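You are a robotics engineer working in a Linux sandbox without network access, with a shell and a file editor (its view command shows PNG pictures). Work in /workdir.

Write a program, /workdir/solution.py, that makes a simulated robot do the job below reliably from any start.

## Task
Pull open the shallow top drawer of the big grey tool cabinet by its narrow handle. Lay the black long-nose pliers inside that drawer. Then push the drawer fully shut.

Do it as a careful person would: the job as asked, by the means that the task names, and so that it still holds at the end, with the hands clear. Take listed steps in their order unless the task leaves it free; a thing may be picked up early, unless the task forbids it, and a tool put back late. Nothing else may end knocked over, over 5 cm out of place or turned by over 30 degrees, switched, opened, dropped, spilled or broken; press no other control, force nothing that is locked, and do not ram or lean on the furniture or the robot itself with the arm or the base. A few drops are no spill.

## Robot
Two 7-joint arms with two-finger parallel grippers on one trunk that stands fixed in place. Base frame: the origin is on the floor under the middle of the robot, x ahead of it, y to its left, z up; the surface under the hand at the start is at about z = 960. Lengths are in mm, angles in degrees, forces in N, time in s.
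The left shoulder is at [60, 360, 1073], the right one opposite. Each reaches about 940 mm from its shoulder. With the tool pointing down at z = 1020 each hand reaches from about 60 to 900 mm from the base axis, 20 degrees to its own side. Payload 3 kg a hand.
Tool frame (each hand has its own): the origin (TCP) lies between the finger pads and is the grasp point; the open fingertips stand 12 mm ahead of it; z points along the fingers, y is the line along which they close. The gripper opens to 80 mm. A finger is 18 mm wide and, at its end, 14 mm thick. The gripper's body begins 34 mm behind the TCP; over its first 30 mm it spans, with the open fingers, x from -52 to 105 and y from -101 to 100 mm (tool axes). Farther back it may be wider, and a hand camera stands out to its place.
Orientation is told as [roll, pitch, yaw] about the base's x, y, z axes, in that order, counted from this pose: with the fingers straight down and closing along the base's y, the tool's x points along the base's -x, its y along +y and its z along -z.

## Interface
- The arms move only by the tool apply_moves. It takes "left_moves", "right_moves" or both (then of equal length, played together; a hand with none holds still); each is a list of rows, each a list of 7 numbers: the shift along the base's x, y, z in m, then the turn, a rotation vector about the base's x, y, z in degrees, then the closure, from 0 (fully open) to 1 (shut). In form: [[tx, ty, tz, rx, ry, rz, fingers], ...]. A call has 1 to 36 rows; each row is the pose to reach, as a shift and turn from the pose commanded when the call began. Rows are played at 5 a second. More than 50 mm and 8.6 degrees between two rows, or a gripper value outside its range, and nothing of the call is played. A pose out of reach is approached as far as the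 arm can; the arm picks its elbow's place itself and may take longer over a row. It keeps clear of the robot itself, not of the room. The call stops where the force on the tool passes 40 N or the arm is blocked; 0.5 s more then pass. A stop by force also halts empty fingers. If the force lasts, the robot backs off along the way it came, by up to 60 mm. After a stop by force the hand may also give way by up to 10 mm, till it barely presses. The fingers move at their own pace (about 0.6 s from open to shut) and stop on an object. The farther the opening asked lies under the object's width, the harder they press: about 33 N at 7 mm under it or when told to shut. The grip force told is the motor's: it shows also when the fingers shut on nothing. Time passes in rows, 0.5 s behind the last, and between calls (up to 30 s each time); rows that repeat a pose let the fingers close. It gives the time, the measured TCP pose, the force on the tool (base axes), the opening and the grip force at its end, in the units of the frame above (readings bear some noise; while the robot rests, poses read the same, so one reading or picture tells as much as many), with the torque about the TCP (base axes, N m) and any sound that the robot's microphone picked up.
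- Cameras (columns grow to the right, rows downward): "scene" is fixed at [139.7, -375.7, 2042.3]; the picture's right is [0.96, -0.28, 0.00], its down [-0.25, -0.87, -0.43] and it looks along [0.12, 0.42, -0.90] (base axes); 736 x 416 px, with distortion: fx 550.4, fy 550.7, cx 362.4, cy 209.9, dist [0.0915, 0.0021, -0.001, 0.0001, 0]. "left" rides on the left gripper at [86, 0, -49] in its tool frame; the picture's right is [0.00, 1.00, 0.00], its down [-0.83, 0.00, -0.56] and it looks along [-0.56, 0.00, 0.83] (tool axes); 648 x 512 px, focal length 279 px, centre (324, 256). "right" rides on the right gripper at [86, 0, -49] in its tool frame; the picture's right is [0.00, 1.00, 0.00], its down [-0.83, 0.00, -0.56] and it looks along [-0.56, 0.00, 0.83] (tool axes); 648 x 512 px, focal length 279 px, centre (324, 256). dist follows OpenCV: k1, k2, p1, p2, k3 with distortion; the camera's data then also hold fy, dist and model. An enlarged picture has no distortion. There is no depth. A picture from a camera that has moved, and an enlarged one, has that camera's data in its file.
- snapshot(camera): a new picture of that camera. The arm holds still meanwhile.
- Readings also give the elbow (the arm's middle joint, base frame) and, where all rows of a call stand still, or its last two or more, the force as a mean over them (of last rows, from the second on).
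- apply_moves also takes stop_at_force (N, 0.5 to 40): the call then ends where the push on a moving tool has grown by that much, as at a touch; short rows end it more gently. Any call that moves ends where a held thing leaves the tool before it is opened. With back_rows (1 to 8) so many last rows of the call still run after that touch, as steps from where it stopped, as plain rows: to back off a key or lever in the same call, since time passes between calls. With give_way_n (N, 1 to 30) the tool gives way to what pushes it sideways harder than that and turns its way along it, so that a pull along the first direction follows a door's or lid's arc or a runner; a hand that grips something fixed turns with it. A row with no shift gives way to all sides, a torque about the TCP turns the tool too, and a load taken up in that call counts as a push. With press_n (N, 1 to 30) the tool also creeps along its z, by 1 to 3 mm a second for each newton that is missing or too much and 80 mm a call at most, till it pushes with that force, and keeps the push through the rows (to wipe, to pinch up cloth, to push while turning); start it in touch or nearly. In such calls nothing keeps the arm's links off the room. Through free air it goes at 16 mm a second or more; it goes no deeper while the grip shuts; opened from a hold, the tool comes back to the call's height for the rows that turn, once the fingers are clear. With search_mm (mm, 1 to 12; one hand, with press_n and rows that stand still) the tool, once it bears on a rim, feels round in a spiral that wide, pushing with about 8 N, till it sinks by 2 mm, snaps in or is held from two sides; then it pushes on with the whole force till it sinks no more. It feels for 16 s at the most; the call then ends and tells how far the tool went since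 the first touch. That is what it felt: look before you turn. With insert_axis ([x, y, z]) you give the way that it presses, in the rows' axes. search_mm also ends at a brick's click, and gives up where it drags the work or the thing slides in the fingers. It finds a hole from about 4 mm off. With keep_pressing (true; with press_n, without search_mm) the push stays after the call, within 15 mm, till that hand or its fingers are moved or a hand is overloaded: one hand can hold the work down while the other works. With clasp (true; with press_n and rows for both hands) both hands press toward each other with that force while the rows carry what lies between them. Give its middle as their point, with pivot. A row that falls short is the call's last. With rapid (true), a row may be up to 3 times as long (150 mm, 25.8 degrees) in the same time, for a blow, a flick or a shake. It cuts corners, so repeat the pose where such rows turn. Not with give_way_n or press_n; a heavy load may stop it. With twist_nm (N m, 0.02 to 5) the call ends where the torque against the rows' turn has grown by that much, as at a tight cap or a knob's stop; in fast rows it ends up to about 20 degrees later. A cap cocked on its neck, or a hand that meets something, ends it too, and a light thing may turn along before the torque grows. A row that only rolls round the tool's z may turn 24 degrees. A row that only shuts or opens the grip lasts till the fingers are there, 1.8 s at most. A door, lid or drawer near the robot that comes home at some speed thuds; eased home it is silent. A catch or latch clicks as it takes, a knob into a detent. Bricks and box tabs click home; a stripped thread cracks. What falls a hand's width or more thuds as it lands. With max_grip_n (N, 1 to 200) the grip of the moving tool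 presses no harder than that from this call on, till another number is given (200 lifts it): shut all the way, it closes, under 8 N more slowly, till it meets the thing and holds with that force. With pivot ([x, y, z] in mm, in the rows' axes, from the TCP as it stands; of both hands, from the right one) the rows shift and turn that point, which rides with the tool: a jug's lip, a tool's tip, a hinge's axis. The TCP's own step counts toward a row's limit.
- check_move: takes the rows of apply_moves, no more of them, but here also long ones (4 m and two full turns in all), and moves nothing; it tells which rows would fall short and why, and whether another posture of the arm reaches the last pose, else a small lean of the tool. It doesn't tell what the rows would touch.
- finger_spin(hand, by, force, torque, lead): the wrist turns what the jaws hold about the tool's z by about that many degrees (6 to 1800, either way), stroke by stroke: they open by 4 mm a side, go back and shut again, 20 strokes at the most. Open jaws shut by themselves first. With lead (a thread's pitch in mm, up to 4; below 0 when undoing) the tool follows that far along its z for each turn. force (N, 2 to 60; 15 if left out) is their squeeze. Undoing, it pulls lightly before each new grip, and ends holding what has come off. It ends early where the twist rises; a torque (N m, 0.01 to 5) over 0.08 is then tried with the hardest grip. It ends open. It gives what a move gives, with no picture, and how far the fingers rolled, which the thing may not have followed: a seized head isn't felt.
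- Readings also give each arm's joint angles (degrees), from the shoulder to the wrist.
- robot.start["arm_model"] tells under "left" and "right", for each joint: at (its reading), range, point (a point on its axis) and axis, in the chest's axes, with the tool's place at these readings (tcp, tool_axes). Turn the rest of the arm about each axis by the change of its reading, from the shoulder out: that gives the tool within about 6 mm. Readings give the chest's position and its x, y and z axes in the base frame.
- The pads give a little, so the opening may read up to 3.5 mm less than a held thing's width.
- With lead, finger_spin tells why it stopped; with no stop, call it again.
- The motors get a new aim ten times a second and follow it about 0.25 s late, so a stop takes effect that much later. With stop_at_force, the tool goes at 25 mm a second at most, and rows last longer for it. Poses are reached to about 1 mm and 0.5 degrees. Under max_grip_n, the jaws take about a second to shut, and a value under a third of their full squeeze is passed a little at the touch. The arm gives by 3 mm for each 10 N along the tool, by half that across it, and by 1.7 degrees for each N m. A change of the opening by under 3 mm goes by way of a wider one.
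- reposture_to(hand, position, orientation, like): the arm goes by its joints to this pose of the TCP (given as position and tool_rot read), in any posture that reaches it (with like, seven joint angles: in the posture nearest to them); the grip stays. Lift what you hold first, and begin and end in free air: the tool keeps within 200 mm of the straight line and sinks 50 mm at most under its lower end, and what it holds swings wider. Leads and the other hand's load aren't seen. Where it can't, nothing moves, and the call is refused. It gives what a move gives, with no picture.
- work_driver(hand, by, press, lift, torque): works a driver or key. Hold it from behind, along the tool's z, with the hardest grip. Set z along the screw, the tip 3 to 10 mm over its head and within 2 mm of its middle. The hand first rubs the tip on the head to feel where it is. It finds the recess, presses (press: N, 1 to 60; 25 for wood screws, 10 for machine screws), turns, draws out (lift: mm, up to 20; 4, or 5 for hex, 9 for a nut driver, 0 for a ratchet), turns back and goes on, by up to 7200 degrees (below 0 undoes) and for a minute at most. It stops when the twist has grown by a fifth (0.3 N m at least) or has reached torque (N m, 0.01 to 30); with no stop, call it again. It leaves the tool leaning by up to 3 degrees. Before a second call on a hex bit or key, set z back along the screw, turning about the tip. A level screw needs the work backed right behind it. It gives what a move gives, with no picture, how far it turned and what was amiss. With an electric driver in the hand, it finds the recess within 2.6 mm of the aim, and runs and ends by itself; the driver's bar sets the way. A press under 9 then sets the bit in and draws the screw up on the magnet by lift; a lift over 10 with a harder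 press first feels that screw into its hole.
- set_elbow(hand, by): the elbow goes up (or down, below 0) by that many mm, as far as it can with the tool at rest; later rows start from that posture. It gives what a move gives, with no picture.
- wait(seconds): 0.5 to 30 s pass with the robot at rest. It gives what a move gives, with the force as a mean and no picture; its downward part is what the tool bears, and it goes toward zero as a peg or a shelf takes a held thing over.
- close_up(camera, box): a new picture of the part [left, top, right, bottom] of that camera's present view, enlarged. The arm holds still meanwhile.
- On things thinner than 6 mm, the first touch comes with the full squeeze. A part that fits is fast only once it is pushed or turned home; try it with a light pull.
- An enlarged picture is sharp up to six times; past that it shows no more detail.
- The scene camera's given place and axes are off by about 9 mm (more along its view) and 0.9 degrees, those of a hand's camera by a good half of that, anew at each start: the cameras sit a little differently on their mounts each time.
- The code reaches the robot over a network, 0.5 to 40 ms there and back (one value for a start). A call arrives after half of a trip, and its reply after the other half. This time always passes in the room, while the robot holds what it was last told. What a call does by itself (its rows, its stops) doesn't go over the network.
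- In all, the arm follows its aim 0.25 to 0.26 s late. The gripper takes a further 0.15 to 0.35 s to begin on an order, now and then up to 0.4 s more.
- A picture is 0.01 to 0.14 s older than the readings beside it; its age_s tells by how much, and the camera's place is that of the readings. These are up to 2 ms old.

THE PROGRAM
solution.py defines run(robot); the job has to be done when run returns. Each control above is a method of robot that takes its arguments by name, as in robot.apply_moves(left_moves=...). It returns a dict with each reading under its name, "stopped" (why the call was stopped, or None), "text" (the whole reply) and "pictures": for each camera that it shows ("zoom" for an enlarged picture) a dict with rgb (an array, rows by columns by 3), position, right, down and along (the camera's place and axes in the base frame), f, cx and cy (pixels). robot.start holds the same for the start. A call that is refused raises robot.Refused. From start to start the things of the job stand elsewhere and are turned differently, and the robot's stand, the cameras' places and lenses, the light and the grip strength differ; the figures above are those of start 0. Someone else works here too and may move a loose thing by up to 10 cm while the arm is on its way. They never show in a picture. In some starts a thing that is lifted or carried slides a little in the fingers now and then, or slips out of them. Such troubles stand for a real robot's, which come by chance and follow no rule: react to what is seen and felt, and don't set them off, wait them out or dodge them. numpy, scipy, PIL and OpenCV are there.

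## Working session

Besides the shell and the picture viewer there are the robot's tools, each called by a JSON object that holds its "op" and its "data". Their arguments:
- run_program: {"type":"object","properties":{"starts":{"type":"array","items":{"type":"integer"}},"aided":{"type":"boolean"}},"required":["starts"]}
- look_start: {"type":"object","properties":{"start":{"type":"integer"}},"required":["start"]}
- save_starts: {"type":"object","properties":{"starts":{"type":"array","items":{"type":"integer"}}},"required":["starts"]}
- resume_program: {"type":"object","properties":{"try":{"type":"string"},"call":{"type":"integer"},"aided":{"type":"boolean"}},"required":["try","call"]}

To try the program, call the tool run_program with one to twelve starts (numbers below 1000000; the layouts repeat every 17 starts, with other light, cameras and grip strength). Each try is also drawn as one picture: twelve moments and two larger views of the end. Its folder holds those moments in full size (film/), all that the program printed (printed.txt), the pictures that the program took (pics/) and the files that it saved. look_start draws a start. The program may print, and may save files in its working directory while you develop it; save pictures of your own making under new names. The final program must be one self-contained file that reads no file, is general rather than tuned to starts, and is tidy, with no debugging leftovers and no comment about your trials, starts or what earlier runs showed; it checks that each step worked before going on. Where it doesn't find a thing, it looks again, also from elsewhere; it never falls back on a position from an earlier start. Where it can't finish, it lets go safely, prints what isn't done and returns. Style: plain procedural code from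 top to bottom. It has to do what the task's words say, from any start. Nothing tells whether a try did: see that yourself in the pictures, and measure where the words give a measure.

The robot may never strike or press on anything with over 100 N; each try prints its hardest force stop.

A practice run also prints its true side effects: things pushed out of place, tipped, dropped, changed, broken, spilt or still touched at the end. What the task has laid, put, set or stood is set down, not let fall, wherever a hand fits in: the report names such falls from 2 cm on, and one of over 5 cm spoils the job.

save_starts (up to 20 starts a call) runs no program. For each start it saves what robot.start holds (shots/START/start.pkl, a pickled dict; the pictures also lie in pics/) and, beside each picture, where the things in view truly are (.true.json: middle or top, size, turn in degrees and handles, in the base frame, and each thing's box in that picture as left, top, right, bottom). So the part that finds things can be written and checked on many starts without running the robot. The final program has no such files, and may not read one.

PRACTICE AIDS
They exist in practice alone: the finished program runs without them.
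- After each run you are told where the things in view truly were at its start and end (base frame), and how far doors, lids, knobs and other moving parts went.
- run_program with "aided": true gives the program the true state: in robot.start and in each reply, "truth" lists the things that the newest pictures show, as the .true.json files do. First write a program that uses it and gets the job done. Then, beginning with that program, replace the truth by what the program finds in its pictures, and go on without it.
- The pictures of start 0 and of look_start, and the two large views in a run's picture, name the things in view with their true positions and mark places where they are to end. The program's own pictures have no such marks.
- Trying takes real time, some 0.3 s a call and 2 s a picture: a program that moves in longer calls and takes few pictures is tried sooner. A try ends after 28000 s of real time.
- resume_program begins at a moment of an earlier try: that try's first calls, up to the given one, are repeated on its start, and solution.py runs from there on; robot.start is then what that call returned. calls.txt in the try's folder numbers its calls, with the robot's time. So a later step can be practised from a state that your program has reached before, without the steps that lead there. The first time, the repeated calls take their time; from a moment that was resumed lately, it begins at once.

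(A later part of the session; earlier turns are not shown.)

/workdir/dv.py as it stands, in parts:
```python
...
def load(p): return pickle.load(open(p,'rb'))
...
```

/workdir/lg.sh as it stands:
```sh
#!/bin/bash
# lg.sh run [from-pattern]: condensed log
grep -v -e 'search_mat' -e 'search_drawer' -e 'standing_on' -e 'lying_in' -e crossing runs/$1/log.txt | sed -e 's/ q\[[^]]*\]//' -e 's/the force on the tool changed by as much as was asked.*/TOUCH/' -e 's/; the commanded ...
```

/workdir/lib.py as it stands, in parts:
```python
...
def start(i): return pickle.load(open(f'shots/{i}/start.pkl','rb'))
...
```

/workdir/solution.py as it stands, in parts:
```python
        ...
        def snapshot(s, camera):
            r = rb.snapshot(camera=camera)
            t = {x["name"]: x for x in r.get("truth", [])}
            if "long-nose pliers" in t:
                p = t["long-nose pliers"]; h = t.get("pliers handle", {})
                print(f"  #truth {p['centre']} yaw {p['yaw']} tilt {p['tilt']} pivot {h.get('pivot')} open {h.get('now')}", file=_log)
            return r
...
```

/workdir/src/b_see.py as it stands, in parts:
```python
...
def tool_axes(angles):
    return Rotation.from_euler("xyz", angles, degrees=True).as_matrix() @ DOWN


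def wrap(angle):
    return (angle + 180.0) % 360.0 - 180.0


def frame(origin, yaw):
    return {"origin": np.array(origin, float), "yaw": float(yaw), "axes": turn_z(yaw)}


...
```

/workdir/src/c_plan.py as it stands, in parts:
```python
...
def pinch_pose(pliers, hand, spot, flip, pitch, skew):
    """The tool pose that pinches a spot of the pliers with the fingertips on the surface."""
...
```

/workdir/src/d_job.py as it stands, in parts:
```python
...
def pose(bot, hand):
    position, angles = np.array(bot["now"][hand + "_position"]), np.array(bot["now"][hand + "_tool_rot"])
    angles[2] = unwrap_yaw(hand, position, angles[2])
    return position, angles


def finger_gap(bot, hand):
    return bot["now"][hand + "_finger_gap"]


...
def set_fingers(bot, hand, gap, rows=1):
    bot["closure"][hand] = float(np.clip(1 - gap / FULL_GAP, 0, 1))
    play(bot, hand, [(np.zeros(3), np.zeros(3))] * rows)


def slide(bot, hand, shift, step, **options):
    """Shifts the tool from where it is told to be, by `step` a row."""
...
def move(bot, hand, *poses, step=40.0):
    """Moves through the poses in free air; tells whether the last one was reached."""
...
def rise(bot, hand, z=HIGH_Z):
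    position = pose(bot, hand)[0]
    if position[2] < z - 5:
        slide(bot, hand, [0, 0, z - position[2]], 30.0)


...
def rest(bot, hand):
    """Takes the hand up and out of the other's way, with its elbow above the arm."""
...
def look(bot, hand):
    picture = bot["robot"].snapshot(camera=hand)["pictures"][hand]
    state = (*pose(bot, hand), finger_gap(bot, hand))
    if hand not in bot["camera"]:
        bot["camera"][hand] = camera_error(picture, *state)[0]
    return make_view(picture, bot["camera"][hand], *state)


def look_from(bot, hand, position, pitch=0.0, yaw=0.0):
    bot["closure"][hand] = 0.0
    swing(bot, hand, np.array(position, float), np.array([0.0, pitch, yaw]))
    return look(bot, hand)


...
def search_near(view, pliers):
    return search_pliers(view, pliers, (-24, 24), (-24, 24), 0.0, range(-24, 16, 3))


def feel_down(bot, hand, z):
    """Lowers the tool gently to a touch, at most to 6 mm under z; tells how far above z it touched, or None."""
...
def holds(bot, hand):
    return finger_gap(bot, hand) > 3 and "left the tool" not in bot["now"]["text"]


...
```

View /workdir/runs/017_start4/film.png

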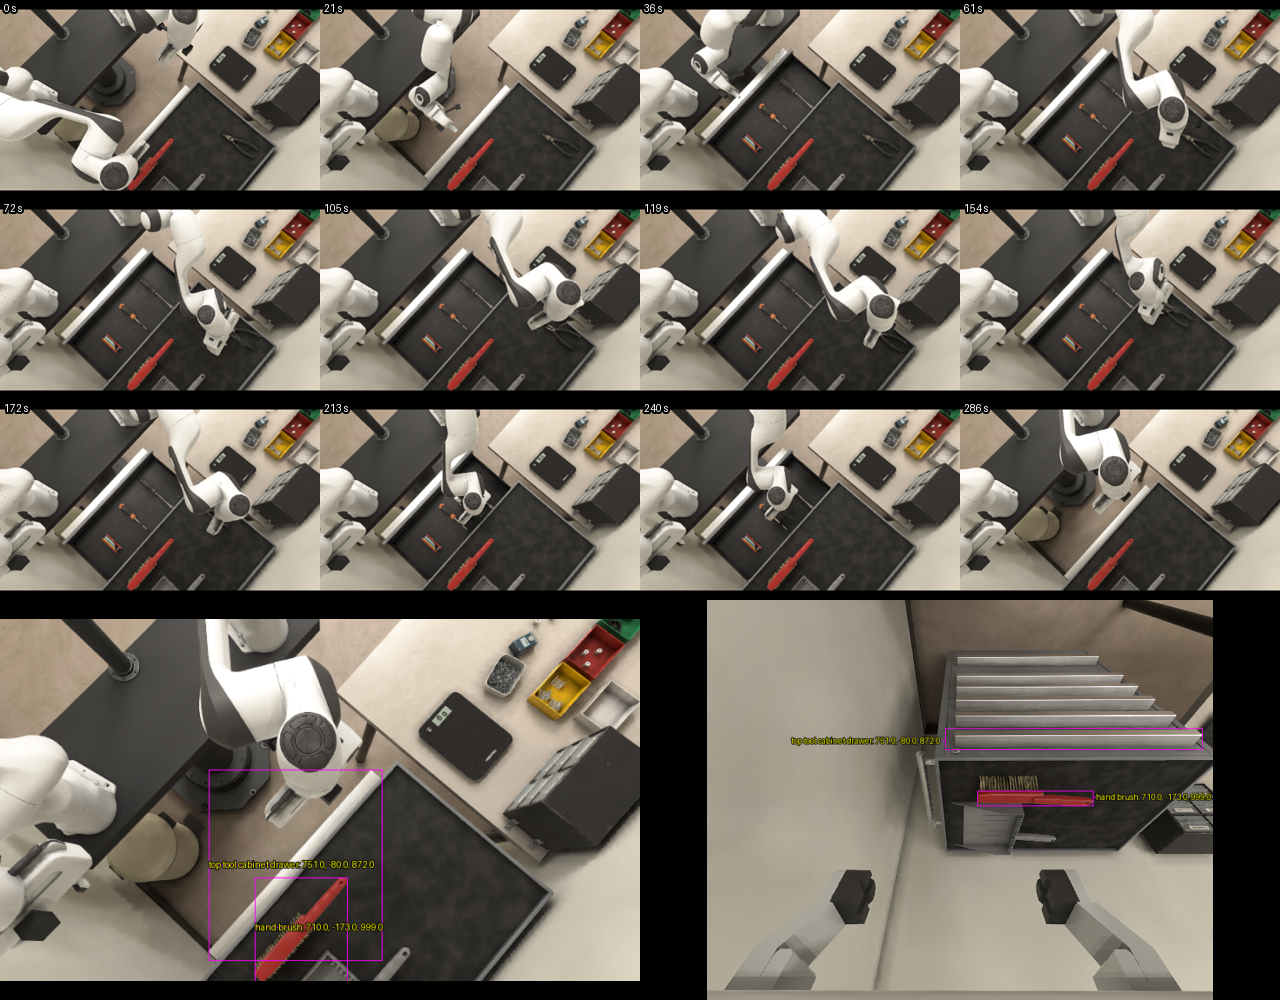

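```bash
cd /workdir && ./lg.sh 017_start4 260 | sed -n '/open_drawer/,/lay_in_drawer/p' | tail -32; echo; ./lg.sh 017_start5 230 | sed -n '/open_drawer/,$p' | grep -v -e truth | head -70
```

```text
      150.3 l n3 [906.3, 188.0, 975.5] [0.0, 35.0, -167.9] F[1.3, -0.2, 0.9] g22.7 
*take_pliers -> {origin:[931.2 193.9 966.5], yaw:-167.61, spread:0.04, score:0.86}
      154.1 l n16 [725.9, 171.8, 975.5] [0.1, 35.2, -167.8] F[0.8, 0.8, 0.3] g22.7 
      155.2 l n1 [725.8, 171.8, 975.7] [0.1, 35.2, -167.8] F[0.1, -0.2, 0.6] g37.6 
      156.3 l n3 [725.0, 172.6, 1007.1] [0.1, 35.1, -167.9] F[0.1, 0.6, -0.2] g37.6 
      157.8 l n5 [725.4, 172.1, 1129.8] [0.0, 35.0, -167.9] F[0.4, 0.0, -1.1] g79.5 
      162.5 l n21 [552.5, 85.7, 1146.3] [0.1, 14.2, -26.7] F[-0.2, -0.3, -0.4] g79.5 
      163.8 l n4 [520.4, 69.3, 1149.0] [0.1, 10.2, 0.3] F[1.1, 0.2, -0.6] g79.5 
  #truth [782.0, 194.0, 966.0] yaw -167.0 tilt 0 pivot [747.0, 177.0, 960.0] open -0.0
      165.1 l n3 [568.2, 125.2, 1191.1] [-0.1, 0.0, 0.1] F[0.2, -0.4, 0.3] g79.5 
  #truth [782.0, 194.0, 966.0] yaw -167.0 tilt 0 pivot [747.0, 177.0, 960.0] open -0.0
      166.9 l n6 [754.0, 214.5, 1190.7] [-0.1, -0.1, -0.2] F[0.1, -0.6, 0.1] g79.5 
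  #truth [782.0, 194.0, 966.0] yaw -167.0 tilt 0 pivot [747.0, 177.0, 960.0] open -0.0
*find_pliers -> [{origin:[747.7 175.  966.5], yaw:-167.57, spread:0.00, score:0.84}, left, [view, view, view]]
*lifting_pinches -> [{cost:0.03, hand:left, how:[[-38, 0, 50, 0.00], 180, 0, 0], gap:76, position:[784.8 183.2 972. ], angles:[ 0.   0.  12.4]}, {cost:0.25, hand:left, how:[[-38, 0, 50, 0.00], 180, -10, 0], gap:76, position:[784.8 183.2 973.4], angles:[  0.  -
      171.0 l n2 [775.5, 187.4, 1128.5] [0.2, 0.0, 12.5] F[-0.9, 0.5, -0.4] g79.5 
      172.1 l n3 [784.0, 184.5, 1047.7] [0.1, 0.0, 12.4] F[-0.1, -0.7, 0.8] g79.5 
  #truth [782.0, 194.0, 966.0] yaw -167.0 tilt 0 pivot [747.0, 177.0, 960.0] open -0.0
  *search_near -> {origin:[747.9 176.1 966.5], yaw:-167.54, spread:0.00, score:0.82}
      173.7 l n4 [784.4, 184.2, 1016.9] [0.1, 0.0, 12.4] F[-0.5, -0.8, 0.5] g75.6 
      174.6 l n2 [785.5, 184.4, 1007.3] [0.2, 0.0, 12.4] F[0.5, 0.3, 0.9] g75.6 
      176.1 l n5 [785.3, 183.5, 983.3] [0.2, 0.0, 12.4] F[0.2, 0.1, -0.6] g75.6 
      178.2 l n9 [785.1, 183.4, 972.5] [0.1, 0.0, 12.4] F[-0.8, 1.1, 0.4] g75.6 ["stopped in row 8 (left hand): TOUCH
  *feel_down -> 0.50
  #truth [782.0, 194.0, 966.0] yaw -167.0 tilt 0 pivot [747.0, 177.0, 960.0] open -0.0
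  *search_near -> {origin:[749.1 177.2 966.5], yaw:-167.45, spread:0.47, score:0.84}
      180.5 l n3 [785.0, 182.7, 972.8] [0.1, 0.0, 12.4] F[0.8, 0.2, 0.1] g49.5 
*take_pliers -> {origin:[747.9 176.1 966.5], yaw:-167.54, spread:0.00, score:0.82}
  *plan_laying -> [[499.7   7.7 864.8], [0.  0.  0.2]]
  *plan_carry -> [[[ 785.   182.7 1000.8], [ 0.1  0.  12.4]], [[ 589.7   68.  1000.8], [0.00, 0.00, 0.23]], [[ 499.7    7.7 1000.8], [0.  0.  0.2]]]
      184.5 l n18 [501.2, 9.7, 997.6] [0.1, -0.4, 0.1] F[0.1, -1.1, -1.1] g0.0 ['stopped in row 17 (left hand): the held thing left the tool
*lay_in_drawer -> False

*open_drawer -> 288.00
      47.4 l n4 [471.0, -2.0, 1150.6] [0.0, 9.7, 0.0] F[-0.7, -0.3, 0.6] g79.8 
      48.7 l n3 [551.5, 48.4, 1190.3] [-0.3, 0.3, -0.2] F[-0.6, 0.8, -0.9] g79.8 
      50.6 l n6 [731.4, 140.3, 1189.5] [0.2, 0.1, -0.3] F[-0.1, 0.3, -0.1] g79.8 
*find_pliers -> [{origin:[668.3 107.7 966.5], yaw:173.96, spread:0.00, score:0.82}, left, [view, view, view]]
*lifting_pinches -> []
      60.9 l n21 [759.7, 78.8, 1173.5] [0.1, 14.2, -152.7] F[-0.4, -0.6, -0.1] g79.8 
      61.6 l n1 [768.3, 72.6, 1172.2] [0.1, 14.8, -159.8] F[-1.0, 0.0, 0.4] g79.8 
*lifting_pinches -> []
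*plan_drag -> {cost:3.90, hand:left, how:[[26, 0, 20, 0.20], 0, 35, 0], gap:32, position:[642.4 110.4 975. ], angles:[   0.   35. -186.], drag:[[  0. -15.   0.], 0]}
      67.9 l n6 [640.4, 112.8, 1129.7] [0.2, 35.2, 174.3] F[-0.2, -0.1, 0.3] g79.8 
      68.9 l n2 [645.0, 108.9, 1051.6] [-0.1, 34.9, 173.6] F[-0.8, -0.3, 1.1] g79.8 
  *search_near -> {origin:[668.8 108.1 966.5], yaw:173.98, spread:0.78, score:0.83}
      71.0 l n4 [643.2, 110.8, 1017.7] [-0.1, 34.8, 174.1] F[0.7, 0.1, 0.1] g31.8 
      72.0 l n2 [643.1, 111.1, 1006.6] [-0.1, 34.9, 174.2] F[0.0, 0.4, -0.2] g31.8 
      73.3 l n4 [642.1, 109.8, 988.6] [-0.1, 34.9, 174.2] F[0.1, 0.0, 0.2] g31.8 
      75.5 l n10 [642.0, 110.9, 975.3] [0.0, 34.8, 174.1] F[0.2, -0.2, 0.9] g31.8 ["stopped in row 8 (left hand): TOUCH
  *feel_down -> 0.31
  *search_near -> {origin:[669.9 108.8 966.5], yaw:174.00, spread:0.58, score:0.82}
      77.4 l n3 [642.0, 111.0, 975.3] [0.0, 34.8, 174.2] F[0.0, -0.1, -0.5] g0.0 
      78.5 l n1 [642.0, 111.0, 975.3] [0.0, 34.8, 174.2] F[0.1, 0.6, -0.6] g31.8 
*take_pliers -> None
      80.3 l n6 [641.5, 109.2, 1129.5] [0.1, 34.7, 174.2] F[0.1, -0.5, 0.7] g79.7 
      85.0 l n21 [509.1, 23.9, 1145.7] [-0.2, 15.6, -41.1] F[0.4, 0.7, -0.2] g79.7 
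      86.8 l n6 [470.9, -1.2, 1149.5] [-0.1, 10.1, 0.1] F[0.1, -0.1, -0.7] g79.7 
      88.0 l n3 [553.9, 55.6, 1190.1] [0.2, 0.3, -0.1] F[-0.2, 0.2, -0.6] g79.7 
      90.0 l n6 [725.9, 140.3, 1191.1] [0.0, -0.2, -0.1] F[0.2, 0.1, -0.6] g79.7 
*find_pliers -> [{origin:[798.3  95.  966.5], yaw:159.39, spread:0.26, score:0.76}, left, [view, view, view]]
*lifting_pinches -> []
      100.0 l n21 [760.4, 70.2, 1169.8] [-0.3, 14.4, -153.0] F[0.1, -0.6, -0.7] g79.7 
      100.8 l n1 [766.0, 64.9, 1169.1] [-0.2, 15.2, -160.1] F[-0.5, 1.0, -0.2] g79.7 
*lifting_pinches -> [{cost:1.99, hand:left, how:[[-38, 0, 50, 0.00], 0, 20, 0], gap:76, position:[833.9  81.6 974.4], angles:[   0.    20.  -200.6]}, {cost:2.44, hand:left, how:[[-34, 0, 48, 0.50], 0, 20, 0], gap:74, position:[830
      103.3 l n6 [825.7, 84.5, 1129.0] [0.0, 19.7, 159.6] F[-0.1, -0.2, 0.9] g79.7 
      104.4 l n3 [835.1, 80.6, 1048.4] [-0.1, 20.1, 159.1] F[-0.2, 0.1, 1.0] g79.7 
  *search_near -> {origin:[795.6  97.7 966.5], yaw:159.60, spread:0.77, score:0.75}
      106.1 l n4 [830.1, 85.6, 1019.8] [-0.1, 20.1, 159.7] F[-0.1, 0.0, 0.3] g75.8 
      107.0 l n2 [831.2, 85.1, 1010.3] [-0.1, 20.1, 159.6] F[0.2, -0.9, -0.8] g75.8 
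      108.5 l n5 [830.9, 84.6, 986.9] [-0.1, 20.1, 159.6] F[-0.9, 0.3, -0.3] g75.8 
      111.0 l n10 [830.4, 84.3, 974.6] [0.0, 20.0, 159.6] F[-0.9, 0.1, 1.0] g75.8 ["stopped in row 10 (left hand): TOUCH
  *feel_down -> 0.25
  *search_near -> {origin:[794.4  98.3 966.5], yaw:159.64, spread:0.00, score:0.72}
      113.0 l n3 [833.8, 86.4, 985.0] [0.5, 20.5, 160.0] F[0.0, -0.5, -0.6] g0.2 ['stopped in row 3 (left hand): the held thing left the tool
      114.3 l n1 [833.5, 86.6, 985.5] [0.4, 20.6, 160.0] F[-0.9, 0.7, 0.1] g76.6 
*take_pliers -> None
      115.8 l n5 [832.6, 86.5, 1129.1] [0.5, 20.6, 160.0] F[0.6, 0.2, 0.1] g80.0 
      120.5 l n21 [551.9, 9.7, 1146.2] [0.1, 12.4, -44.1] F[0.5, -0.2, -0.6] g80.0 
      122.3 l n6 [472.3, -14.1, 1151.8] [-0.2, 10.2, 0.1] F[0.5, -0.5, 0.1] g80.0 
      123.7 l n4 [559.9, 69.9, 1188.2] [0.1, 0.1, -0.4] F[0.2, -0.9, 0.4] g80.0 
      125.5 l n6 [734.9, 160.3, 1192.6] [-0.1, -0.2, 0.1] F[-0.3, -1.0, -0.4] g80.0 
*find_pliers -> [{origin:[818.6  82.7 966.5], yaw:155.60, spread:0.00, score:0.76}, left, [view, view, view]]
*lifting_pinches -> []
      135.2 l n21 [753.8, 61.5, 1168.7] [0.0, 14.4, -152.8] F[0.4, -1.1, 0.1] g80.0 
      135.9 l n1 [759.2, 56.7, 1169.0] [0.1, 15.0, -160.1] F[0.7, -1.1, 0.6] g80.0 
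*lifting_pinches -> []
*plan_drag -> {cost:2.29, hand:left, how:[[0, 0, 23, 0.00], 0, 26, 0], gap:49, position:[818.6  82.7 974.7], angles:[   0.    26.  -204.4], drag:[[-15.  15.   0.], 0]}
      140.7 l n7 [817.5, 81.2, 1129.0] [-0.3, 25.9, 155.6] F[0.5, -0.2, 0.6] g80.0 
      141.7 l n2 [820.8, 82.0, 1048.8] [0.3, 26.0, 156.0] F[1.1, 0.3, -0.3] g80.0 
  *search_near -> {origin:[817.4  88.4 966.5], yaw:156.13, spread:0.00, score:0.83}
      143.4 l n4 [816.5, 90.4, 1021.6] [0.3, 26.0, 156.1] F[0.5, -0.2, -0.8] g48.7 
      144.3 l n2 [817.4, 87.4, 1010.8] [0.3, 26.0, 156.0] F[1.2, -0.2, 2.0] g48.7 
      145.9 l n5 [816.4, 87.8, 986.0] [0.3, 26.0, 156.1] F[0.3, 0.5, 0.1] g48.7 
      148.1 l n9 [816.9, 85.9, 975.1] [0.3, 26.0, 156.0] F[0.6, 0.3, 0.0] g48.7 ["stopped in row 9 (left hand): TOUCH
  *feel_down -> 0.37
  *search_near -> {origin:[815.8  88.1 966.5], yaw:156.03, spread:0.00, score:0.79}
      150.1 l n3 [816.9, 86.0, 975.1] [0.2, 26.0, 156.0] F[0.8, 0.2, 0.0] g22.4 
*take_pliers -> {origin:[817.4  88.4 966.5], yaw:156.13, spread:0.00, score:0.83}
      151.0 l n2 [801.8, 102.0, 975.0] [0.1, 26.0, 155.9] F[0.3, -0.1, 0.4] g22.4 
      152.1 l n1 [801.8, 102.0, 975.0] [0.1, 26.0, 155.9] F[-0.6, -0.4, 0.3] g36.4 
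      153.2 l n3 [801.5, 102.1, 1006.1] [0.1, 26.0, 155.9] F[0.4, 0.1, 0.0] g36.4 
      154.8 l n5 [802.2, 101.1, 1130.8] [0.2, 25.9, 155.9] F[0.8, 0.0, -0.5] g79.6 
```

```bash
cd /workdir; cat exp_grip.py | head -80
```

```text
def truth_pliers(bot, hand):
    r = bot["robot"].snapshot(camera=hand)
    t = {x["name"]: x for x in r["truth"]}
    p = t["long-nose pliers"]; c = np.array(p["centre"], float)
    return p, t.get("pliers handle", {}).get("pivot")

def run(robot):
    bot = {"robot": robot, "now": robot.start, "closure": {"left": 0.0, "right": 0.0}, "camera": {}, "holding": None}
    hand = "left"
    t = {x["name"]: x for x in robot.start["truth"]}
    c = np.array(t["long-nose pliers"]["centre"], float)
    rest(bot, "right")
    look_from(bot, hand, [400, 50, 1350], -15.0)
    move(bot, hand, (np.array([c[0], c[1], 1100]), np.zeros(3)))
    home = None
    for s, flip, back, pitch in TRIALS:
        for attempt in range(3):
            p, pv = truth_pliers(bot, hand)
            pl = dict(frame([pv[0], pv[1], 966.5], p["yaw"]), spread=0.0)
            f0 = 0 if abs(wrap(p["yaw"] + 70)) < 90 else 180
            position, angles = pinch_pose(pl, hand, (s, 0, 0, 0), f0 + flip, pitch, 0)
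            bot["closure"][hand] = 0.1
            rise(bot, hand, 1040)
            move(bot, hand, (position + [0, 0, 45], angles))
            move(bot, hand, (position + [0, 0, 20], angles), step=8.0)
            touch = feel_down(bot, hand, position[2] - 1.5)
            p2, pv2 = truth_pliers(bot, hand)
            if touch is not None and abs(touch) < 3 and np.linalg.norm(np.subtract(pv2, pv)) < 3:
                break
            rise(bot, hand, 1060)
        if back: slide(bot, hand, [0, 0, back], 2.0)
        at = pose(bot, hand)[0]
        home = at if home is None else home
        set_fingers(bot, hand, 0, 3)
        g0, f = finger_gap(bot, hand), bot["now"]["left_finger_force"]
        out = []
        for shift in ([0, 0, 40], [-80, 0, 0], [80, 0, 0], [0, 0, 0], [0, 0, 50], [0, 0, -50]):
            if any(shift): slide(bot, hand, shift, 25.0)
            else: bot["now"] = robot.wait(seconds=2.0)
            p, pv = truth_pliers(bot, hand)
            rel = np.round((np.array(pv) - pose(bot, hand)[0]) @ tool_axes(angles)).astype(int)
            out.append(f"{finger_gap(bot, hand):.0f}/{p['tilt']}/{rel[0]},{rel[2]}")
            if not holds(bot, hand): break
        print(f"s{s} b{back} p{pitch} z{at[2]} g{g0} F{f}:", *out)
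        if holds(bot, hand):
            feel_down(bot, hand, at[2] - 1.5)
            let_go(bot, hand)
        bot["closure"][hand] = 0.0
        rise(bot, hand, 1060)
        slide(bot, hand, [0, 0, 5], 10)
```

```bash
cd /workdir
for s in 2 3 4 6 7; do echo == $s; ./lg.sh 017_start$s 200 | grep -B3 -A6 'plan_laying' | grep -v -e truth -e plan_ -e search; done; grep -h -o "left_finger_force[^,]*" runs/017_start4/calls.txt | head -3; head -5 runs/017_start4/calls.txt
```

```text
== 2
      130.6 r n3 [755.2, -308.7, 972.6] [0.4, -0.1, 12.7] F[0.5, -0.5, -0.3] g49.6 
*take_pliers -> {origin:[ 718.  -316.4  966.5], yaw:-167.03, spread:0.00, score:0.85}
      134.8 r n16 [491.2, -386.8, 907.2] [-0.2, -0.4, 0.1] F[-0.5, -0.1, -2.3] g49.4 
      136.7 r n7 [493.2, -387.1, 876.8] [-0.2, -0.4, 0.1] F[-0.4, 0.0, -0.8] g49.4 
      138.8 r n10 [493.5, -387.4, 864.7] [-0.1, -0.4, 0.1] F[-0.1, -0.9, -1.4] g49.4 ["stopped in row 8 (right hand): TOUCH
  *feel_down -> 0.10
      139.9 r n1 [493.5, -387.4, 864.6] [-0.2, -0.4, 0.1] F[0.1, 0.2, 0.4] g63.6 
== 3
      109.4 l n3 [761.0, 142.8, 972.5] [-0.1, -0.1, 6.2] F[-0.5, 0.1, -0.5] g48.3 
*take_pliers -> {origin:[798.5 147.7 966.5], yaw:6.37, spread:0.90, score:0.82}
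      114.7 l n21 [614.5, 123.4, 1068.8] [-0.4, -0.1, -117.6] F[-1.2, 0.1, -1.8] g47.2 
      119.4 l n21 [444.8, -38.7, 903.0] [0.0, 0.0, 179.9] F[-0.5, 0.2, -1.8] g45.6 
      121.1 l n6 [443.5, -37.4, 879.3] [0.0, 0.0, 179.9] F[-0.4, 0.0, -1.5] g45.6 
      123.8 l n11 [443.4, -36.6, 864.4] [0.0, 0.0, 179.9] F[0.5, -0.5, -0.7] g45.7 ["stopped in row 11 (left hand): TOUCH
  *feel_down -> -0.10
== 4
      180.5 l n3 [785.0, 182.7, 972.8] [0.1, 0.0, 12.4] F[0.8, 0.2, 0.1] g49.5 
*take_pliers -> {origin:[747.9 176.1 966.5], yaw:-167.54, spread:0.00, score:0.82}
      184.5 l n18 [501.2, 9.7, 997.6] [0.1, -0.4, 0.1] F[0.1, -1.1, -1.1] g0.0 ['stopped in row 17 (left hand): the held thing left the tool
*lay_in_drawer -> False
      186.0 l n5 [502.6, 10.2, 1129.8] [-0.3, -0.1, 0.2] F[0.3, -0.6, 0.2] g79.8 
      187.0 l n2 [519.4, 10.4, 1150.2] [-0.2, 9.8, 0.1] F[0.2, -0.9, -0.1] g79.8 
--
      238.1 l n3 [496.0, 1.3, 864.5] [0.3, 0.1, 0.3] F[-0.5, -0.1, 0.5] g49.1 
*take_pliers -> {origin:[458.7   1.8 858.5], yaw:-179.56, spread:0.15, score:0.80}
      240.0 l n6 [489.6, -2.5, 905.0] [0.3, 0.1, 0.3] F[0.7, 0.9, -1.4] g49.2 
      241.7 l n6 [488.7, -1.0, 878.9] [0.0, -0.2, 0.3] F[0.8, -0.3, -2.1] g49.2 
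      244.1 l n11 [489.4, -2.2, 864.7] [0.0, -0.2, 0.3] F[1.0, 1.2, -0.8] g49.2 ["stopped in row 9 (left hand): TOUCH
  *feel_down -> 0.20
      245.2 l n1 [490.2, -1.5, 864.7] [0.0, -0.2, 0.3] F[0.2, 0.1, 0.4] g63.3 
== 6
      74.6 r n3 [750.9, -13.8, 972.2] [0.0, 0.0, 6.3] F[0.6, 1.0, -0.4] g51.5 
*take_pliers -> {origin:[708.6 -18.1 966.5], yaw:-173.86, spread:0.00, score:0.84}
      79.1 r n18 [498.7, -98.7, 906.9] [-0.3, -0.1, -1.3] F[-0.8, -0.3, -1.7] g50.2 
      81.0 r n7 [498.2, -99.0, 875.2] [-0.3, -0.1, -1.3] F[0.0, -0.6, -1.4] g50.2 
      83.2 r n9 [497.2, -98.7, 864.5] [-0.3, -0.1, -1.3] F[0.2, 0.0, -0.5] g50.2 ["stopped in row 8 (right hand): TOUCH
  *feel_down -> 0.30
      84.3 r n1 [497.2, -98.7, 864.6] [-0.2, -0.1, -1.3] F[-0.2, -0.4, 0.8] g64.2 
== 7
      180.5 l n3 [757.3, 99.5, 973.7] [0.0, 9.9, -165.9] F[-0.3, -0.1, 0.7] g48.9 
*take_pliers -> {origin:[793.1 107.9 966.5], yaw:14.15, spread:1.39, score:0.80}
      185.6 l n21 [592.9, 72.2, 1071.0] [-0.2, 10.2, -40.0] F[0.2, 0.1, -2.3] g48.9 
      189.7 l n18 [441.3, -94.5, 908.7] [-0.3, 8.1, -0.5] F[-1.6, -0.4, -0.6] g48.9 
      191.6 l n7 [442.8, -94.6, 876.6] [-0.3, 8.2, -0.5] F[0.1, 0.2, -1.2] g48.9 
      193.9 l n9 [443.8, -94.1, 865.5] [-0.2, 8.2, -0.5] F[0.4, 0.7, -0.8] g48.9 ["stopped in row 9 (left hand): TOUCH
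  *feel_down -> -0.20
1 3.2 s apply_moves
2 3.2 s snapshot
3 5.5 s apply_moves
4 5.5 s snapshot
5 13.7 s apply_moves
```

```bash
cd /workdir && cat build.sh; cat > exp_grip2.py <<'E'

def truth_pliers(bot, hand):
    r = bot["robot"].snapshot(camera=hand)
    t = {x["name"]: x for x in r["truth"]}
    p = t.get("long-nose pliers"); h = t.get("pliers handle", {})
    return p, h.get("pivot"), h.get("now")

def run(robot):
    bot = {"robot": robot, "now": robot.start, "closure": {"left": 0.0, "right": 0.0}, "camera": {}, "holding": None}
    hand = "left"
    t = {x["name"]: x for x in robot.start["truth"]}
    c = np.array(t["long-nose pliers"]["centre"], float)
    rest(bot, "right")
    look_from(bot, hand, [400, 50, 1350], -15.0)
    move(bot, hand, (np.array([c[0], c[1], 1100]), np.zeros(3)))
    for s, y, skew, gap in TRIALS:
        ok = False
        for attempt in range(3):
            bot["closure"][hand] = 0.0
            rise(bot, hand, 1090)
            set_fingers(bot, hand, 80)
            p, pv, op = truth_pliers(bot, hand)
            if pv is None or p is None or p["tilt"] > 5:
                print("lost", p, pv); return
            pl = dict(frame([pv[0], pv[1], 966.5], p["yaw"] - op / 2), spread=op)
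            pl = search_near(look(bot, hand), pl)
            f0 = 0 if abs(wrap(p["yaw"] + 70)) < 90 else 180
            position, angles = pinch_pose(pl, hand, (s, y, 0, 0), f0, 0, skew)
            move(bot, hand, (position + [0, 0, 75], angles))
            pl = search_near(look(bot, hand), pl)
            position, angles = pinch_pose(pl, hand, (s, y, 0, 0), f0, 0, skew)
            bot["closure"][hand] = 1 - gap / 80
            move(bot, hand, (position + [0, 0, 45], angles), step=8.0)
            slide(bot, hand, np.append((position - pose(bot, hand)[0])[:2], -10.0), 10.0)
            touch = feel_down(bot, hand, position[2])
            p2, pv2, _ = truth_pliers(bot, hand)
            if touch is not None and abs(touch) < 3 and pv2 is not None and np.linalg.norm(np.subtract(pv2, pv)) < 5:
                ok = True
                break
            print("  touch", touch, pv, pv2)
        if not ok:
            continue
        at = pose(bot, hand)[0]
        set_fingers(bot, hand, 0, 3)
        g0, f = finger_gap(bot, hand), bot["now"]["left_finger_force"]
        out = []
        for shift in ([0, 0, 55], [-90, 0, 0], [90, 0, 0], [0, 0, 0], [0, -60, 0], [0, 60, 0], [0, 0, 0]):
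            if any(shift): slide(bot, hand, shift, 30.0)
            else: bot["now"] = robot.wait(seconds=4.0)
            p, pv, op = truth_pliers(bot, hand)
            rel = np.round((np.array(pv if pv else p["centre"]) - pose(bot, hand)[0]) @ tool_axes(angles)).astype(int)
            out.append(f"{finger_gap(bot, hand):.1f}/{p['tilt']}/{rel[0]},{rel[2]}")
            if not holds(bot, hand): break
        print(f"s{s} y{y} k{skew} g{g0} F{f}:", *out, "open", op)
        if holds(bot, hand):
            feel_down(bot, hand, at[2])
            set_fingers(bot, hand, gap)
            slide(bot, hand, [0, 0, 30], 10.0)
E
cat > mkexp.sh <<'E'
#!/bin/bash
cat src/a_head.py src/b_see.py src/c_plan.py src/d_job.py > solution.py
echo "TRIALS = $2" >> solution.py
cat $1 >> solution.py
python -c "import solution; print('built')"
E
chmod +x mkexp.sh; ./mkexp.sh exp_grip2.py "[(-38,0,0,76),(-58,20.5,-8,24),(-70,21.8,-5,26),(-88,22.3,2,28),(-90,0,0,78),(6,0,0,44),(-47,0,0,76)]"
python - <<'E'
import json
for k in range(17):
    t=json.load(open(f'shots/{k}/pics/000_scene.true.json')) if __import__('os').path.exists(f'shots/{k}/pics/000_scene.true.json') else None
    if t is None: print(k, __import__('os').listdir(f'shots/{k}')); break
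    t = t if isinstance(t,list) else t.get('things',t)
    d={x['name']:x for x in t}
    print(k, [ (n, d[n].get('centre'), d[n].get('yaw')) for n in ('top tool cabinet drawer','long-nose pliers','hand brush') if n in d])
E
```

```text
cd /workdir; cat src/a_head.py src/b_see.py src/c_plan.py src/d_job.py > solution.py
[ "$1" = dev ] && cat src/z_dev.py >> solution.py
mkdir -p /tmp/chk && cd /tmp/chk && python3 -c "import runpy; runpy.run_path('/workdir/solution.py')" && (python3 -m pyflakes /workdir/solution.py 2>/dev/null; echo built)
built
0 [('top tool cabinet drawer', [601.0, -130.0, 872.0], None), ('long-nose pliers', [592.0, 161.0, 966.0], -180.0), ('hand brush', [560.0, -68.0, 999.0], -90.0)]
1 [('top tool cabinet drawer', [601.0, -130.0, 872.0], None), ('long-nose pliers', [734.0, 67.0, 966.0], 157.0), ('hand brush', [560.0, -224.0, 999.0], -90.0)]
2 [('top tool cabinet drawer', [751.0, -480.0, 872.0], None), ('long-nose pliers', [916.0, -246.0, 966.0], 170.0), ('hand brush', [710.0, -588.0, 999.0], -90.0)]
3 [('top tool cabinet drawer', [701.0, -130.0, 872.0], None), ('long-nose pliers', [820.0, 166.0, 966.0], 9.0), ('hand brush', [660.0, -65.0, 999.0], -90.0)]
4 [('top tool cabinet drawer', [751.0, -80.0, 872.0], None), ('long-nose pliers', [950.0, 165.0, 966.0], -169.0), ('hand brush', [710.0, -173.0, 999.0], -90.0)]
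5 [('top tool cabinet drawer', [701.0, -180.0, 872.0], None), ('long-nose pliers', [706.0, 113.0, 966.0], 174.0), ('hand brush', [660.0, -88.0, 999.0], -90.0)]
6 [('top tool cabinet drawer', [751.0, -180.0, 872.0], None), ('long-nose pliers', [744.0, -6.0, 966.0], -173.0), ('hand brush', [710.0, -244.0, 999.0], -90.0)]
7 [('top tool cabinet drawer', [701.0, -180.0, 872.0], None), ('long-nose pliers', [804.0, 106.0, 966.0], 14.0), ('hand brush', [660.0, -80.0, 999.0], -90.0)]
8 [('top tool cabinet drawer', [601.0, -130.0, 872.0], None), ('long-nose pliers', [703.0, 104.0, 966.0], 147.0), ('hand brush', [560.0, -164.0, 999.0], -90.0)]
9 [('top tool cabinet drawer', [751.0, -130.0, 872.0], None), ('long-nose pliers', [788.0, 111.0, 966.0], -147.0), ('hand brush', [710.0, -140.0, 999.0], -90.0)]
10 [('top tool cabinet drawer', [701.0, -180.0, 872.0], None), ('long-nose pliers', [771.0, 74.0, 966.0], 35.0), ('hand brush', [660.0, -227.0, 999.0], -90.0)]
11 [('top tool cabinet drawer', [701.0, -130.0, 872.0], None), ('long-nose pliers', [681.0, 59.0, 966.0], 74.0), ('hand brush', [660.0, -212.0, 999.0], -90.0)]
12 [('top tool cabinet drawer', [701.0, -130.0, 872.0], None), ('long-nose pliers', [821.0, 121.0, 966.0], -4.0), ('hand brush', [660.0, -129.0, 999.0], -90.0)]
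13 [('top tool cabinet drawer', [701.0, -130.0, 872.0], None), ('long-nose pliers', [767.0, 110.0, 966.0], 63.0), ('hand brush', [660.0, -202.0, 999.0], -90.0)]
14 [('top tool cabinet drawer', [751.0, -180.0, 872.0], None), ('long-nose pliers', [716.0, 75.0, 966.0], -178.0), ('hand brush', [710.0, -190.0, 999.0], -90.0)]
15 [('top tool cabinet drawer', [651.0, -130.0, 872.0], None), ('long-nose pliers', [689.0, 154.0, 966.0], -4.0), ('hand brush', [610.0, -63.0, 999.0], -90.0)]
16 [('top tool cabinet drawer', [751.0, -130.0, 872.0], None), ('long-nose pliers', [732.0, 104.0, 966.0], 22.0), ('hand brush', [710.0, -139.0, 999.0], -90.0)]
```

{"op": "run_program", "data": {"starts": [8,1], "aided": true}}

```text
start 8: the program ran to its end; ended at 228 s after 211 calls; force stops 0; side effects: none; picture: runs/018_start8/film.png
truly, at the start (base frame, mm): top tool cabinet drawer middle [601.0, -130.0, 872.0], slid to 0.0 (shut 0.0, open 375.0); long-nose pliers middle [703.0, 104.0, 966.0], turned 147.0 degrees; hand brush middle [560.0, -164.0, 999.0], turned -90.0 degrees; dustpan middle [760.0, -214.0, 992.0], turned -90.0 degrees; pliers handle middle [698.0, 80.0, 966.0], turned to -0.0 degrees (shut 0.0, open 30.0); second tool cabinet drawer middle [601.0, -130.0, 779.0], slid to 0.0 (shut 0.0, open 375.0)
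truly, at the end (base frame, mm): top tool cabinet drawer middle [601.0, -130.0, 872.0], slid to 0.0 (shut 0.0, open 375.0); long-nose pliers middle [693.0, 72.0, 966.0], turned 149.0 degrees; pliers handle middle [690.0, 48.0, 966.0], turned to -0.0 degrees (shut 0.0, open 30.0); hand brush middle [560.0, -164.0, 999.0], turned -90.0 degrees; second tool cabinet drawer middle [601.0, -130.0, 779.0], slid to 0.0 (shut 0.0, open 375.0); dustpan middle [760.0, -214.0, 992.0], turned -90.0 degrees; pinion gear middle [803.0, 412.0, 912.0], turned -9.0 degrees; third tool cabinet drawer middle [601.0, -130.0, 685.0], slid to 0.0 (shut 0.0, open 375.0); top right small parts cabinet drawer middle [850.0, 413.0, 925.0], slid to 0.0 (shut 0.0, open 117.0); middle right small parts cabinet drawer middle [850.0, 413.0, 847.0], slid to 0.0 (shut 0.0, open 117.0); bottom right small parts cabinet drawer middle [850.0, 413.0, 770.0], slid to 0.0 (shut 0.0, open 117.0)
truly, parts that move: top tool cabinet drawer slides from 0 (shut) to 375 (open) mm: 0 at the start, 0 to 0 on the way, 0 at the end; pliers handle turns from 0 (shut) to 30 (open) degrees: -0 at the start, -0 to 24.9 on the way, -0 at the end; second tool cabinet drawer slides from 0 (shut) to 375 (open) mm: 0 at the start, 0 to 0 on the way, 0 at the end; top right small parts cabinet drawer slides from 0 (shut) to 117 (open) mm: 0 at the start, 0 to 0 on the way, 0 at the end; middle right small parts cabinet drawer slides from 0 (shut) to 117 (open) mm: 0 at the start, 0 to 0 on the way, 0 at the end; bottom right small parts cabinet drawer slides from 0 (shut) to 117 (open) mm: 0 at the start, 0 to 0 on the way, 0 at the end; third tool cabinet drawer slides from 0 (shut) to 375 (open) mm: 0 at the start, 0 to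 0 on the way, 0 at the end
s-38 y0 k0 g50.4 F23.7: 50.3/0/40,12 50.3/0/40,12 50.3/0/40,12 50.3/0/40,12 50.3/0/40,12 50.3/0/39,13 50.3/0/40,12 open -0.0
s-58 y20.5 k-8 g14.0 F24.3: 14.0/0/61,13 14.0/0/60,12 13.9/0/60,11 13.9/0/60,11 13.9/0/60,12 13.9/0/60,12 13.9/0/60,12 open 0.7
s-70 y21.8 k-5 g13.9 F23.9: 13.6/31/61,51 11.6/50/61,52 11.5/51/62,52 11.5/51/62,52 11.5/51/61,52 11.5/51/61,52 11.5/51/60,52 open 18.2
s-88 y22.3 k2 g14.1 F23.8: 14.0/29/77,51 12.2/46/78,52 12.0/49/78,52 11.9/49/78,52 11.9/50/78,52 11.8/51/78,51 11.8/51/79,51 open 19.5
s-90 y0 k0 g57.9 F24.2: 57.9/25/80,48 57.9/24/80,48 57.9/24/80,47 57.9/24/80,47 57.9/25/80,48 57.9/25/80,49 57.9/25/80,49 open -0.0
s6 y0 k0 g22.5 F23.9: 22.6/18/0,15 22.6/20/0,15 22.6/21/1,15 22.6/23/1,16 22.6/23/1,16 22.6/24/1,16 22.6/25/1,16 open -0.0
s-47 y0 k0 g52.9 F23.5: 52.9/0/48,12 52.9/0/47,12 52.9/0/48,12 52.9/0/48,12 52.9/3/48,15 52.9/4/47,16 52.9/4/47,16 open -0.0

start 1: the program ran to its end; ended at 216 s after 197 calls; force stops 0; side effects: long-nose pliers was let fall 3 cm into its place; picture: runs/018_start1/film.png
truly, at the start (base frame, mm): top tool cabinet drawer middle [601.0, -130.0, 872.0], slid to 0.0 (shut 0.0, open 375.0); long-nose pliers middle [734.0, 67.0, 966.0], turned 157.0 degrees; hand brush middle [560.0, -224.0, 999.0], turned -90.0 degrees; dustpan middle [760.0, -274.0, 992.0], turned -90.0 degrees; pliers handle middle [734.0, 43.0, 966.0], turned to -0.0 degrees (shut 0.0, open 30.0); second tool cabinet drawer middle [601.0, -130.0, 779.0], slid to 0.0 (shut 0.0, open 375.0)
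truly, at the end (base frame, mm): top tool cabinet drawer middle [601.0, -130.0, 872.0], slid to 0.0 (shut 0.0, open 375.0); long-nose pliers middle [727.0, 112.0, 966.0], turned 151.0 degrees; pliers handle middle [724.0, 88.0, 966.0], turned to 0.0 degrees (shut 0.0, open 30.0); top right small parts cabinet drawer middle [850.0, 413.0, 925.0], slid to 0.0 (shut 0.0, open 117.0); second tool cabinet drawer middle [601.0, -130.0, 779.0], slid to 0.0 (shut 0.0, open 375.0); middle right small parts cabinet drawer middle [850.0, 413.0, 847.0], slid to 0.0 (shut 0.0, open 117.0); hand brush middle [560.0, -224.0, 999.0], turned -90.0 degrees; dustpan middle [760.0, -274.0, 992.0], turned -90.0 degrees; bottom right small parts cabinet drawer middle [850.0, 413.0, 770.0], slid to 0.0 (shut 0.0, open 117.0); third tool cabinet drawer middle [601.0, -130.0, 685.0], slid to 0.0 (shut 0.0, open 375.0)
truly, parts that move: top tool cabinet drawer slides from 0 (shut) to 375 (open) mm: 0 at the start, 0 to 0 on the way, 0 at the end; pliers handle turns from 0 (shut) to 30 (open) degrees: -0 at the start, -0 to 22 on the way, 0 at the end; second tool cabinet drawer slides from 0 (shut) to 375 (open) mm: 0 at the start, 0 to 0 on the way, 0 at the end; top right small parts cabinet drawer slides from 0 (shut) to 117 (open) mm: 0 at the start, 0 to 0 on the way, 0 at the end; middle right small parts cabinet drawer slides from 0 (shut) to 117 (open) mm: 0 at the start, 0 to 0 on the way, 0 at the end; third tool cabinet drawer slides from 0 (shut) to 375 (open) mm: 0 at the start, 0 to 0 on the way, 0 at the end; bottom right small parts cabinet drawer slides from 0 (shut) to 117 (open) mm: 0 at the start, 0 to 0 on the way, 0 at the end; fourth tool cabinet drawer slides from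 0 (shut) to 375 (open) mm: 0 at the start, 0 to 0 on the way, 0 at the end
s-38 y0 k0 g48.9 F21.1: 48.9/0/37,13 48.9/0/37,12 48.9/1/37,12 48.9/1/37,12 48.9/1/37,13 48.9/1/37,12 48.9/1/37,12 open -0.0
s-58 y20.5 k-8 g13.7 F20.6: 13.7/0/62,12 13.7/0/62,12 13.7/0/62,12 13.7/0/62,12 13.6/0/62,12 13.6/0/62,12 13.6/0/62,12 open 1.0
s-70 y21.8 k-5 g14.3 F21.1: 13.7/28/59,50 11.7/49/59,52 11.7/50/58,52 11.7/50/58,52 11.7/51/58,53 11.7/51/58,52 11.7/51/58,52 open 18.2
s-88 y22.3 k2 g14.5 F20.9: 13.8/28/78,49 12.0/47/79,51 12.0/51/78,51 12.0/51/78,51 11.9/51/78,51 11.9/51/78,50 11.9/51/78,50 open 17.2
s-90 y0 k0 g57.5 F20.8: 57.6/24/82,48 57.5/24/82,48 57.5/24/82,48 57.5/23/82,47 57.5/23/82,47 57.5/23/82,47 57.5/23/82,47 open -0.0
s6 y0 k0 g22.4 F21.0: 22.7/26/-2,17 22.8/25/-1,17 22.8/25/-1,17 22.8/25/-1,16 22.8/25/-2,16 22.8/26/-2,16 22.8/25/-2,16 open -0.0
s-47 y0 k0 g53.0 F21.5: 42.9/3/49,65 0.2/0/31,66 open 0.0
```

```bash
cd /workdir && grep -h "left the tool" runs/*/log.txt | cut -c1-330; sed -n 95,104p runs/017_start4/calls.txt; ls runs/017_start4 runs/017_start4/film; grep -n "" runs/017_start4/calls.txt | grep -E " 18[0-9]\.| 17[89]\."
```

```text
      97.8 l n11 [591.9, -23.1, 1071.2] [0.4, 10.4, -169.3] F[-1.2, 0.4, 1.4] g0.0 q[   4   19   38  100  -22   60 -119] ['stopped in row 4 (left hand): the held thing left the tool; the commanded pose is now the measured one']
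      74.3 l n4 [717.2, 64.6, 1070.8] [0.0, -0.3, -23.7] F[0.5, 0.7, 0.4] g0.0 q[14 33 14 72 -8 75  4] ['stopped in row 4 (left hand): the held thing left the tool; the commanded pose is now the measured one']
      103.6 l n4 [707.2, 65.4, 1059.6] [-0.2, -0.3, -32.1] F[-0.7, -0.2, 0.3] g0.2 q[13 31 15 77 -8 72 -4] ['stopped in row 4 (left hand): the held thing left the tool; the commanded pose is now the measured one']
      135.2 l n4 [716.8, 111.8, 1062.1] [-0.3, -0.2, -15.9] F[-0.9, -0.5, 0.1] g0.0 q[11 29 12 80 -6 72  8] ['heard: thud', 'stopped in row 4 (left hand): the held thing left the tool; the commanded pose is now the measured one']
      168.5 l n4 [709.6, 106.0, 1072.1] [0.1, 0.0, -18.2] F[-0.4, 0.5, 0.8] g0.0 q[12 28 13 80 -6 73  7] ['stopped in row 4 (left hand): the held thing left the tool; the commanded pose is now the measured one']
      203.3 l n4 [694.9, 114.9, 1060.3] [0.0, -0.2, -5.8] F[0.6, 0.8, 1.0] g0.0 q[12 24 12 87 -5 69 18] ['stopped in row 4 (left hand): the held thing left the tool; the commanded pose is now the measured one']
      236.7 l n4 [685.6, 112.6, 1065.8] [0.1, -0.3, -10.2] F[-0.5, 0.9, -0.6] g0.0 q[12 23 12 89 -5 69 14] ['heard: thud', 'stopped in row 4 (left hand): the held thing left the tool; the commanded pose is now the measured one']
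      269.4 l n4 [665.9, 112.2, 1063.5] [0.0, -0.5, -10.7] F[0.7, -0.3, 0.7] g0.1 q[11 19 13 95 -5 66 14] ['heard: thud', 'stopped in row 4 (left hand): the held thing left the tool; the commanded pose is now the measured one']
      74.0 l n21 [628.6, 49.4, 1018.4] [-0.1, -0.4, -15.3] F[-0.1, 0.0, 1.5] g0.1 q[ 16  20  15 100  -6  60  17] ['stopped in row 8 (left hand): the held thing left the tool; the commanded pose is now the measured one']
      107.2 r n20 [494.0, -386.8, 924.1] [0.2, -7.3, 0.1] F[0.7, -0.2, -0.4] g0.1 q[-19  -7  16 154   6  26  -8] ['heard: thud', 'stopped in row 20 (right hand): the held thing left the tool; the commanded pose is now the measured one']
      184.5 l n18 [501.2, 9.7, 997.6] [0.1, -0.4, 0.1] F[0.1, -1.1, -1.1] g0.0 q[ 22   7  16 121  -3  52  41] ['stopped in row 17 (left hand): the held thing left the tool; the commanded pose is now the measured one']
      113.0 l n3 [833.8, 86.4, 985.0] [0.5, 20.5, 160.0] F[0.0, -0.5, -0.6] g0.2 q[  -7   54   43   68  -41   51 -163] ['stopped in row 3 (left hand): the held thing left the tool; the commanded pose is now the measured one']
      186.6 l n21 [843.0, 85.3, 1014.2] [0.0, 20.2, 155.8] F[-0.3, 0.6, 2.1] g0.0 q[  -5   54   42   61  -37   56 -171] ['stopped in row 3 (left hand): the held thing left the tool; the commanded pose is now the measured one']
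      219.6 l n3 [845.0, 82.5, 984.0] [0.2, 20.4, 149.8] F[-0.2, 0.5, 2.3] g0.0 q[  -4   56   40   62  -34   52 -178] ['stopped in row 3 (left hand): the held thing left the tool; the commanded pose is now the measured one']
95 180.5 s apply_moves
96 184.5 s apply_moves
97 186.0 s apply_moves
98 187.0 s apply_moves
99 187.0 s snapshot
100 188.1 s apply_moves
101 188.1 s snapshot
102 190.0 s apply_moves
103 190.0 s snapshot
104 201.3 s apply_moves
runs/017_start4:
01_find_cabinet.pkl
02_standing_on_mat.pkl
03_lying_in_drawer.pkl
04_standing_on_mat.pkl
05_lying_in_drawer.pkl
06_standing_on_mat.pkl
07_lying_in_drawer.pkl
08_standing_on_mat.pkl
09_lying_in_drawer.pkl
10_standing_on_mat.pkl
11_lying_in_drawer.pkl
12_standing_on_mat.pkl
13_lying_in_drawer.pkl
14_standing_on_mat.pkl
15_lying_in_drawer.pkl
16_standing_on_mat.pkl
17_lying_in_drawer.pkl
18_standing_on_mat.pkl
19_lying_in_drawer.pkl
calls.txt
film
film.png
log.txt
pics
printed.txt
solution.py

runs/017_start4/film:
00_0s.png
01_21s.png
02_36s.png
03_61s.png
04_72s.png
05_105s.png
06_119s.png
07_154s.png
08_172s.png
09_213s.png
10_240s.png
11_286s.png
93:93 178.2 s apply_moves
94:94 178.3 s snapshot
95:95 180.5 s apply_moves
96:96 184.5 s apply_moves
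97:97 186.0 s apply_moves
98:98 187.0 s apply_moves
99:99 187.0 s snapshot
100:100 188.1 s apply_moves
101:101 188.1 s snapshot
```

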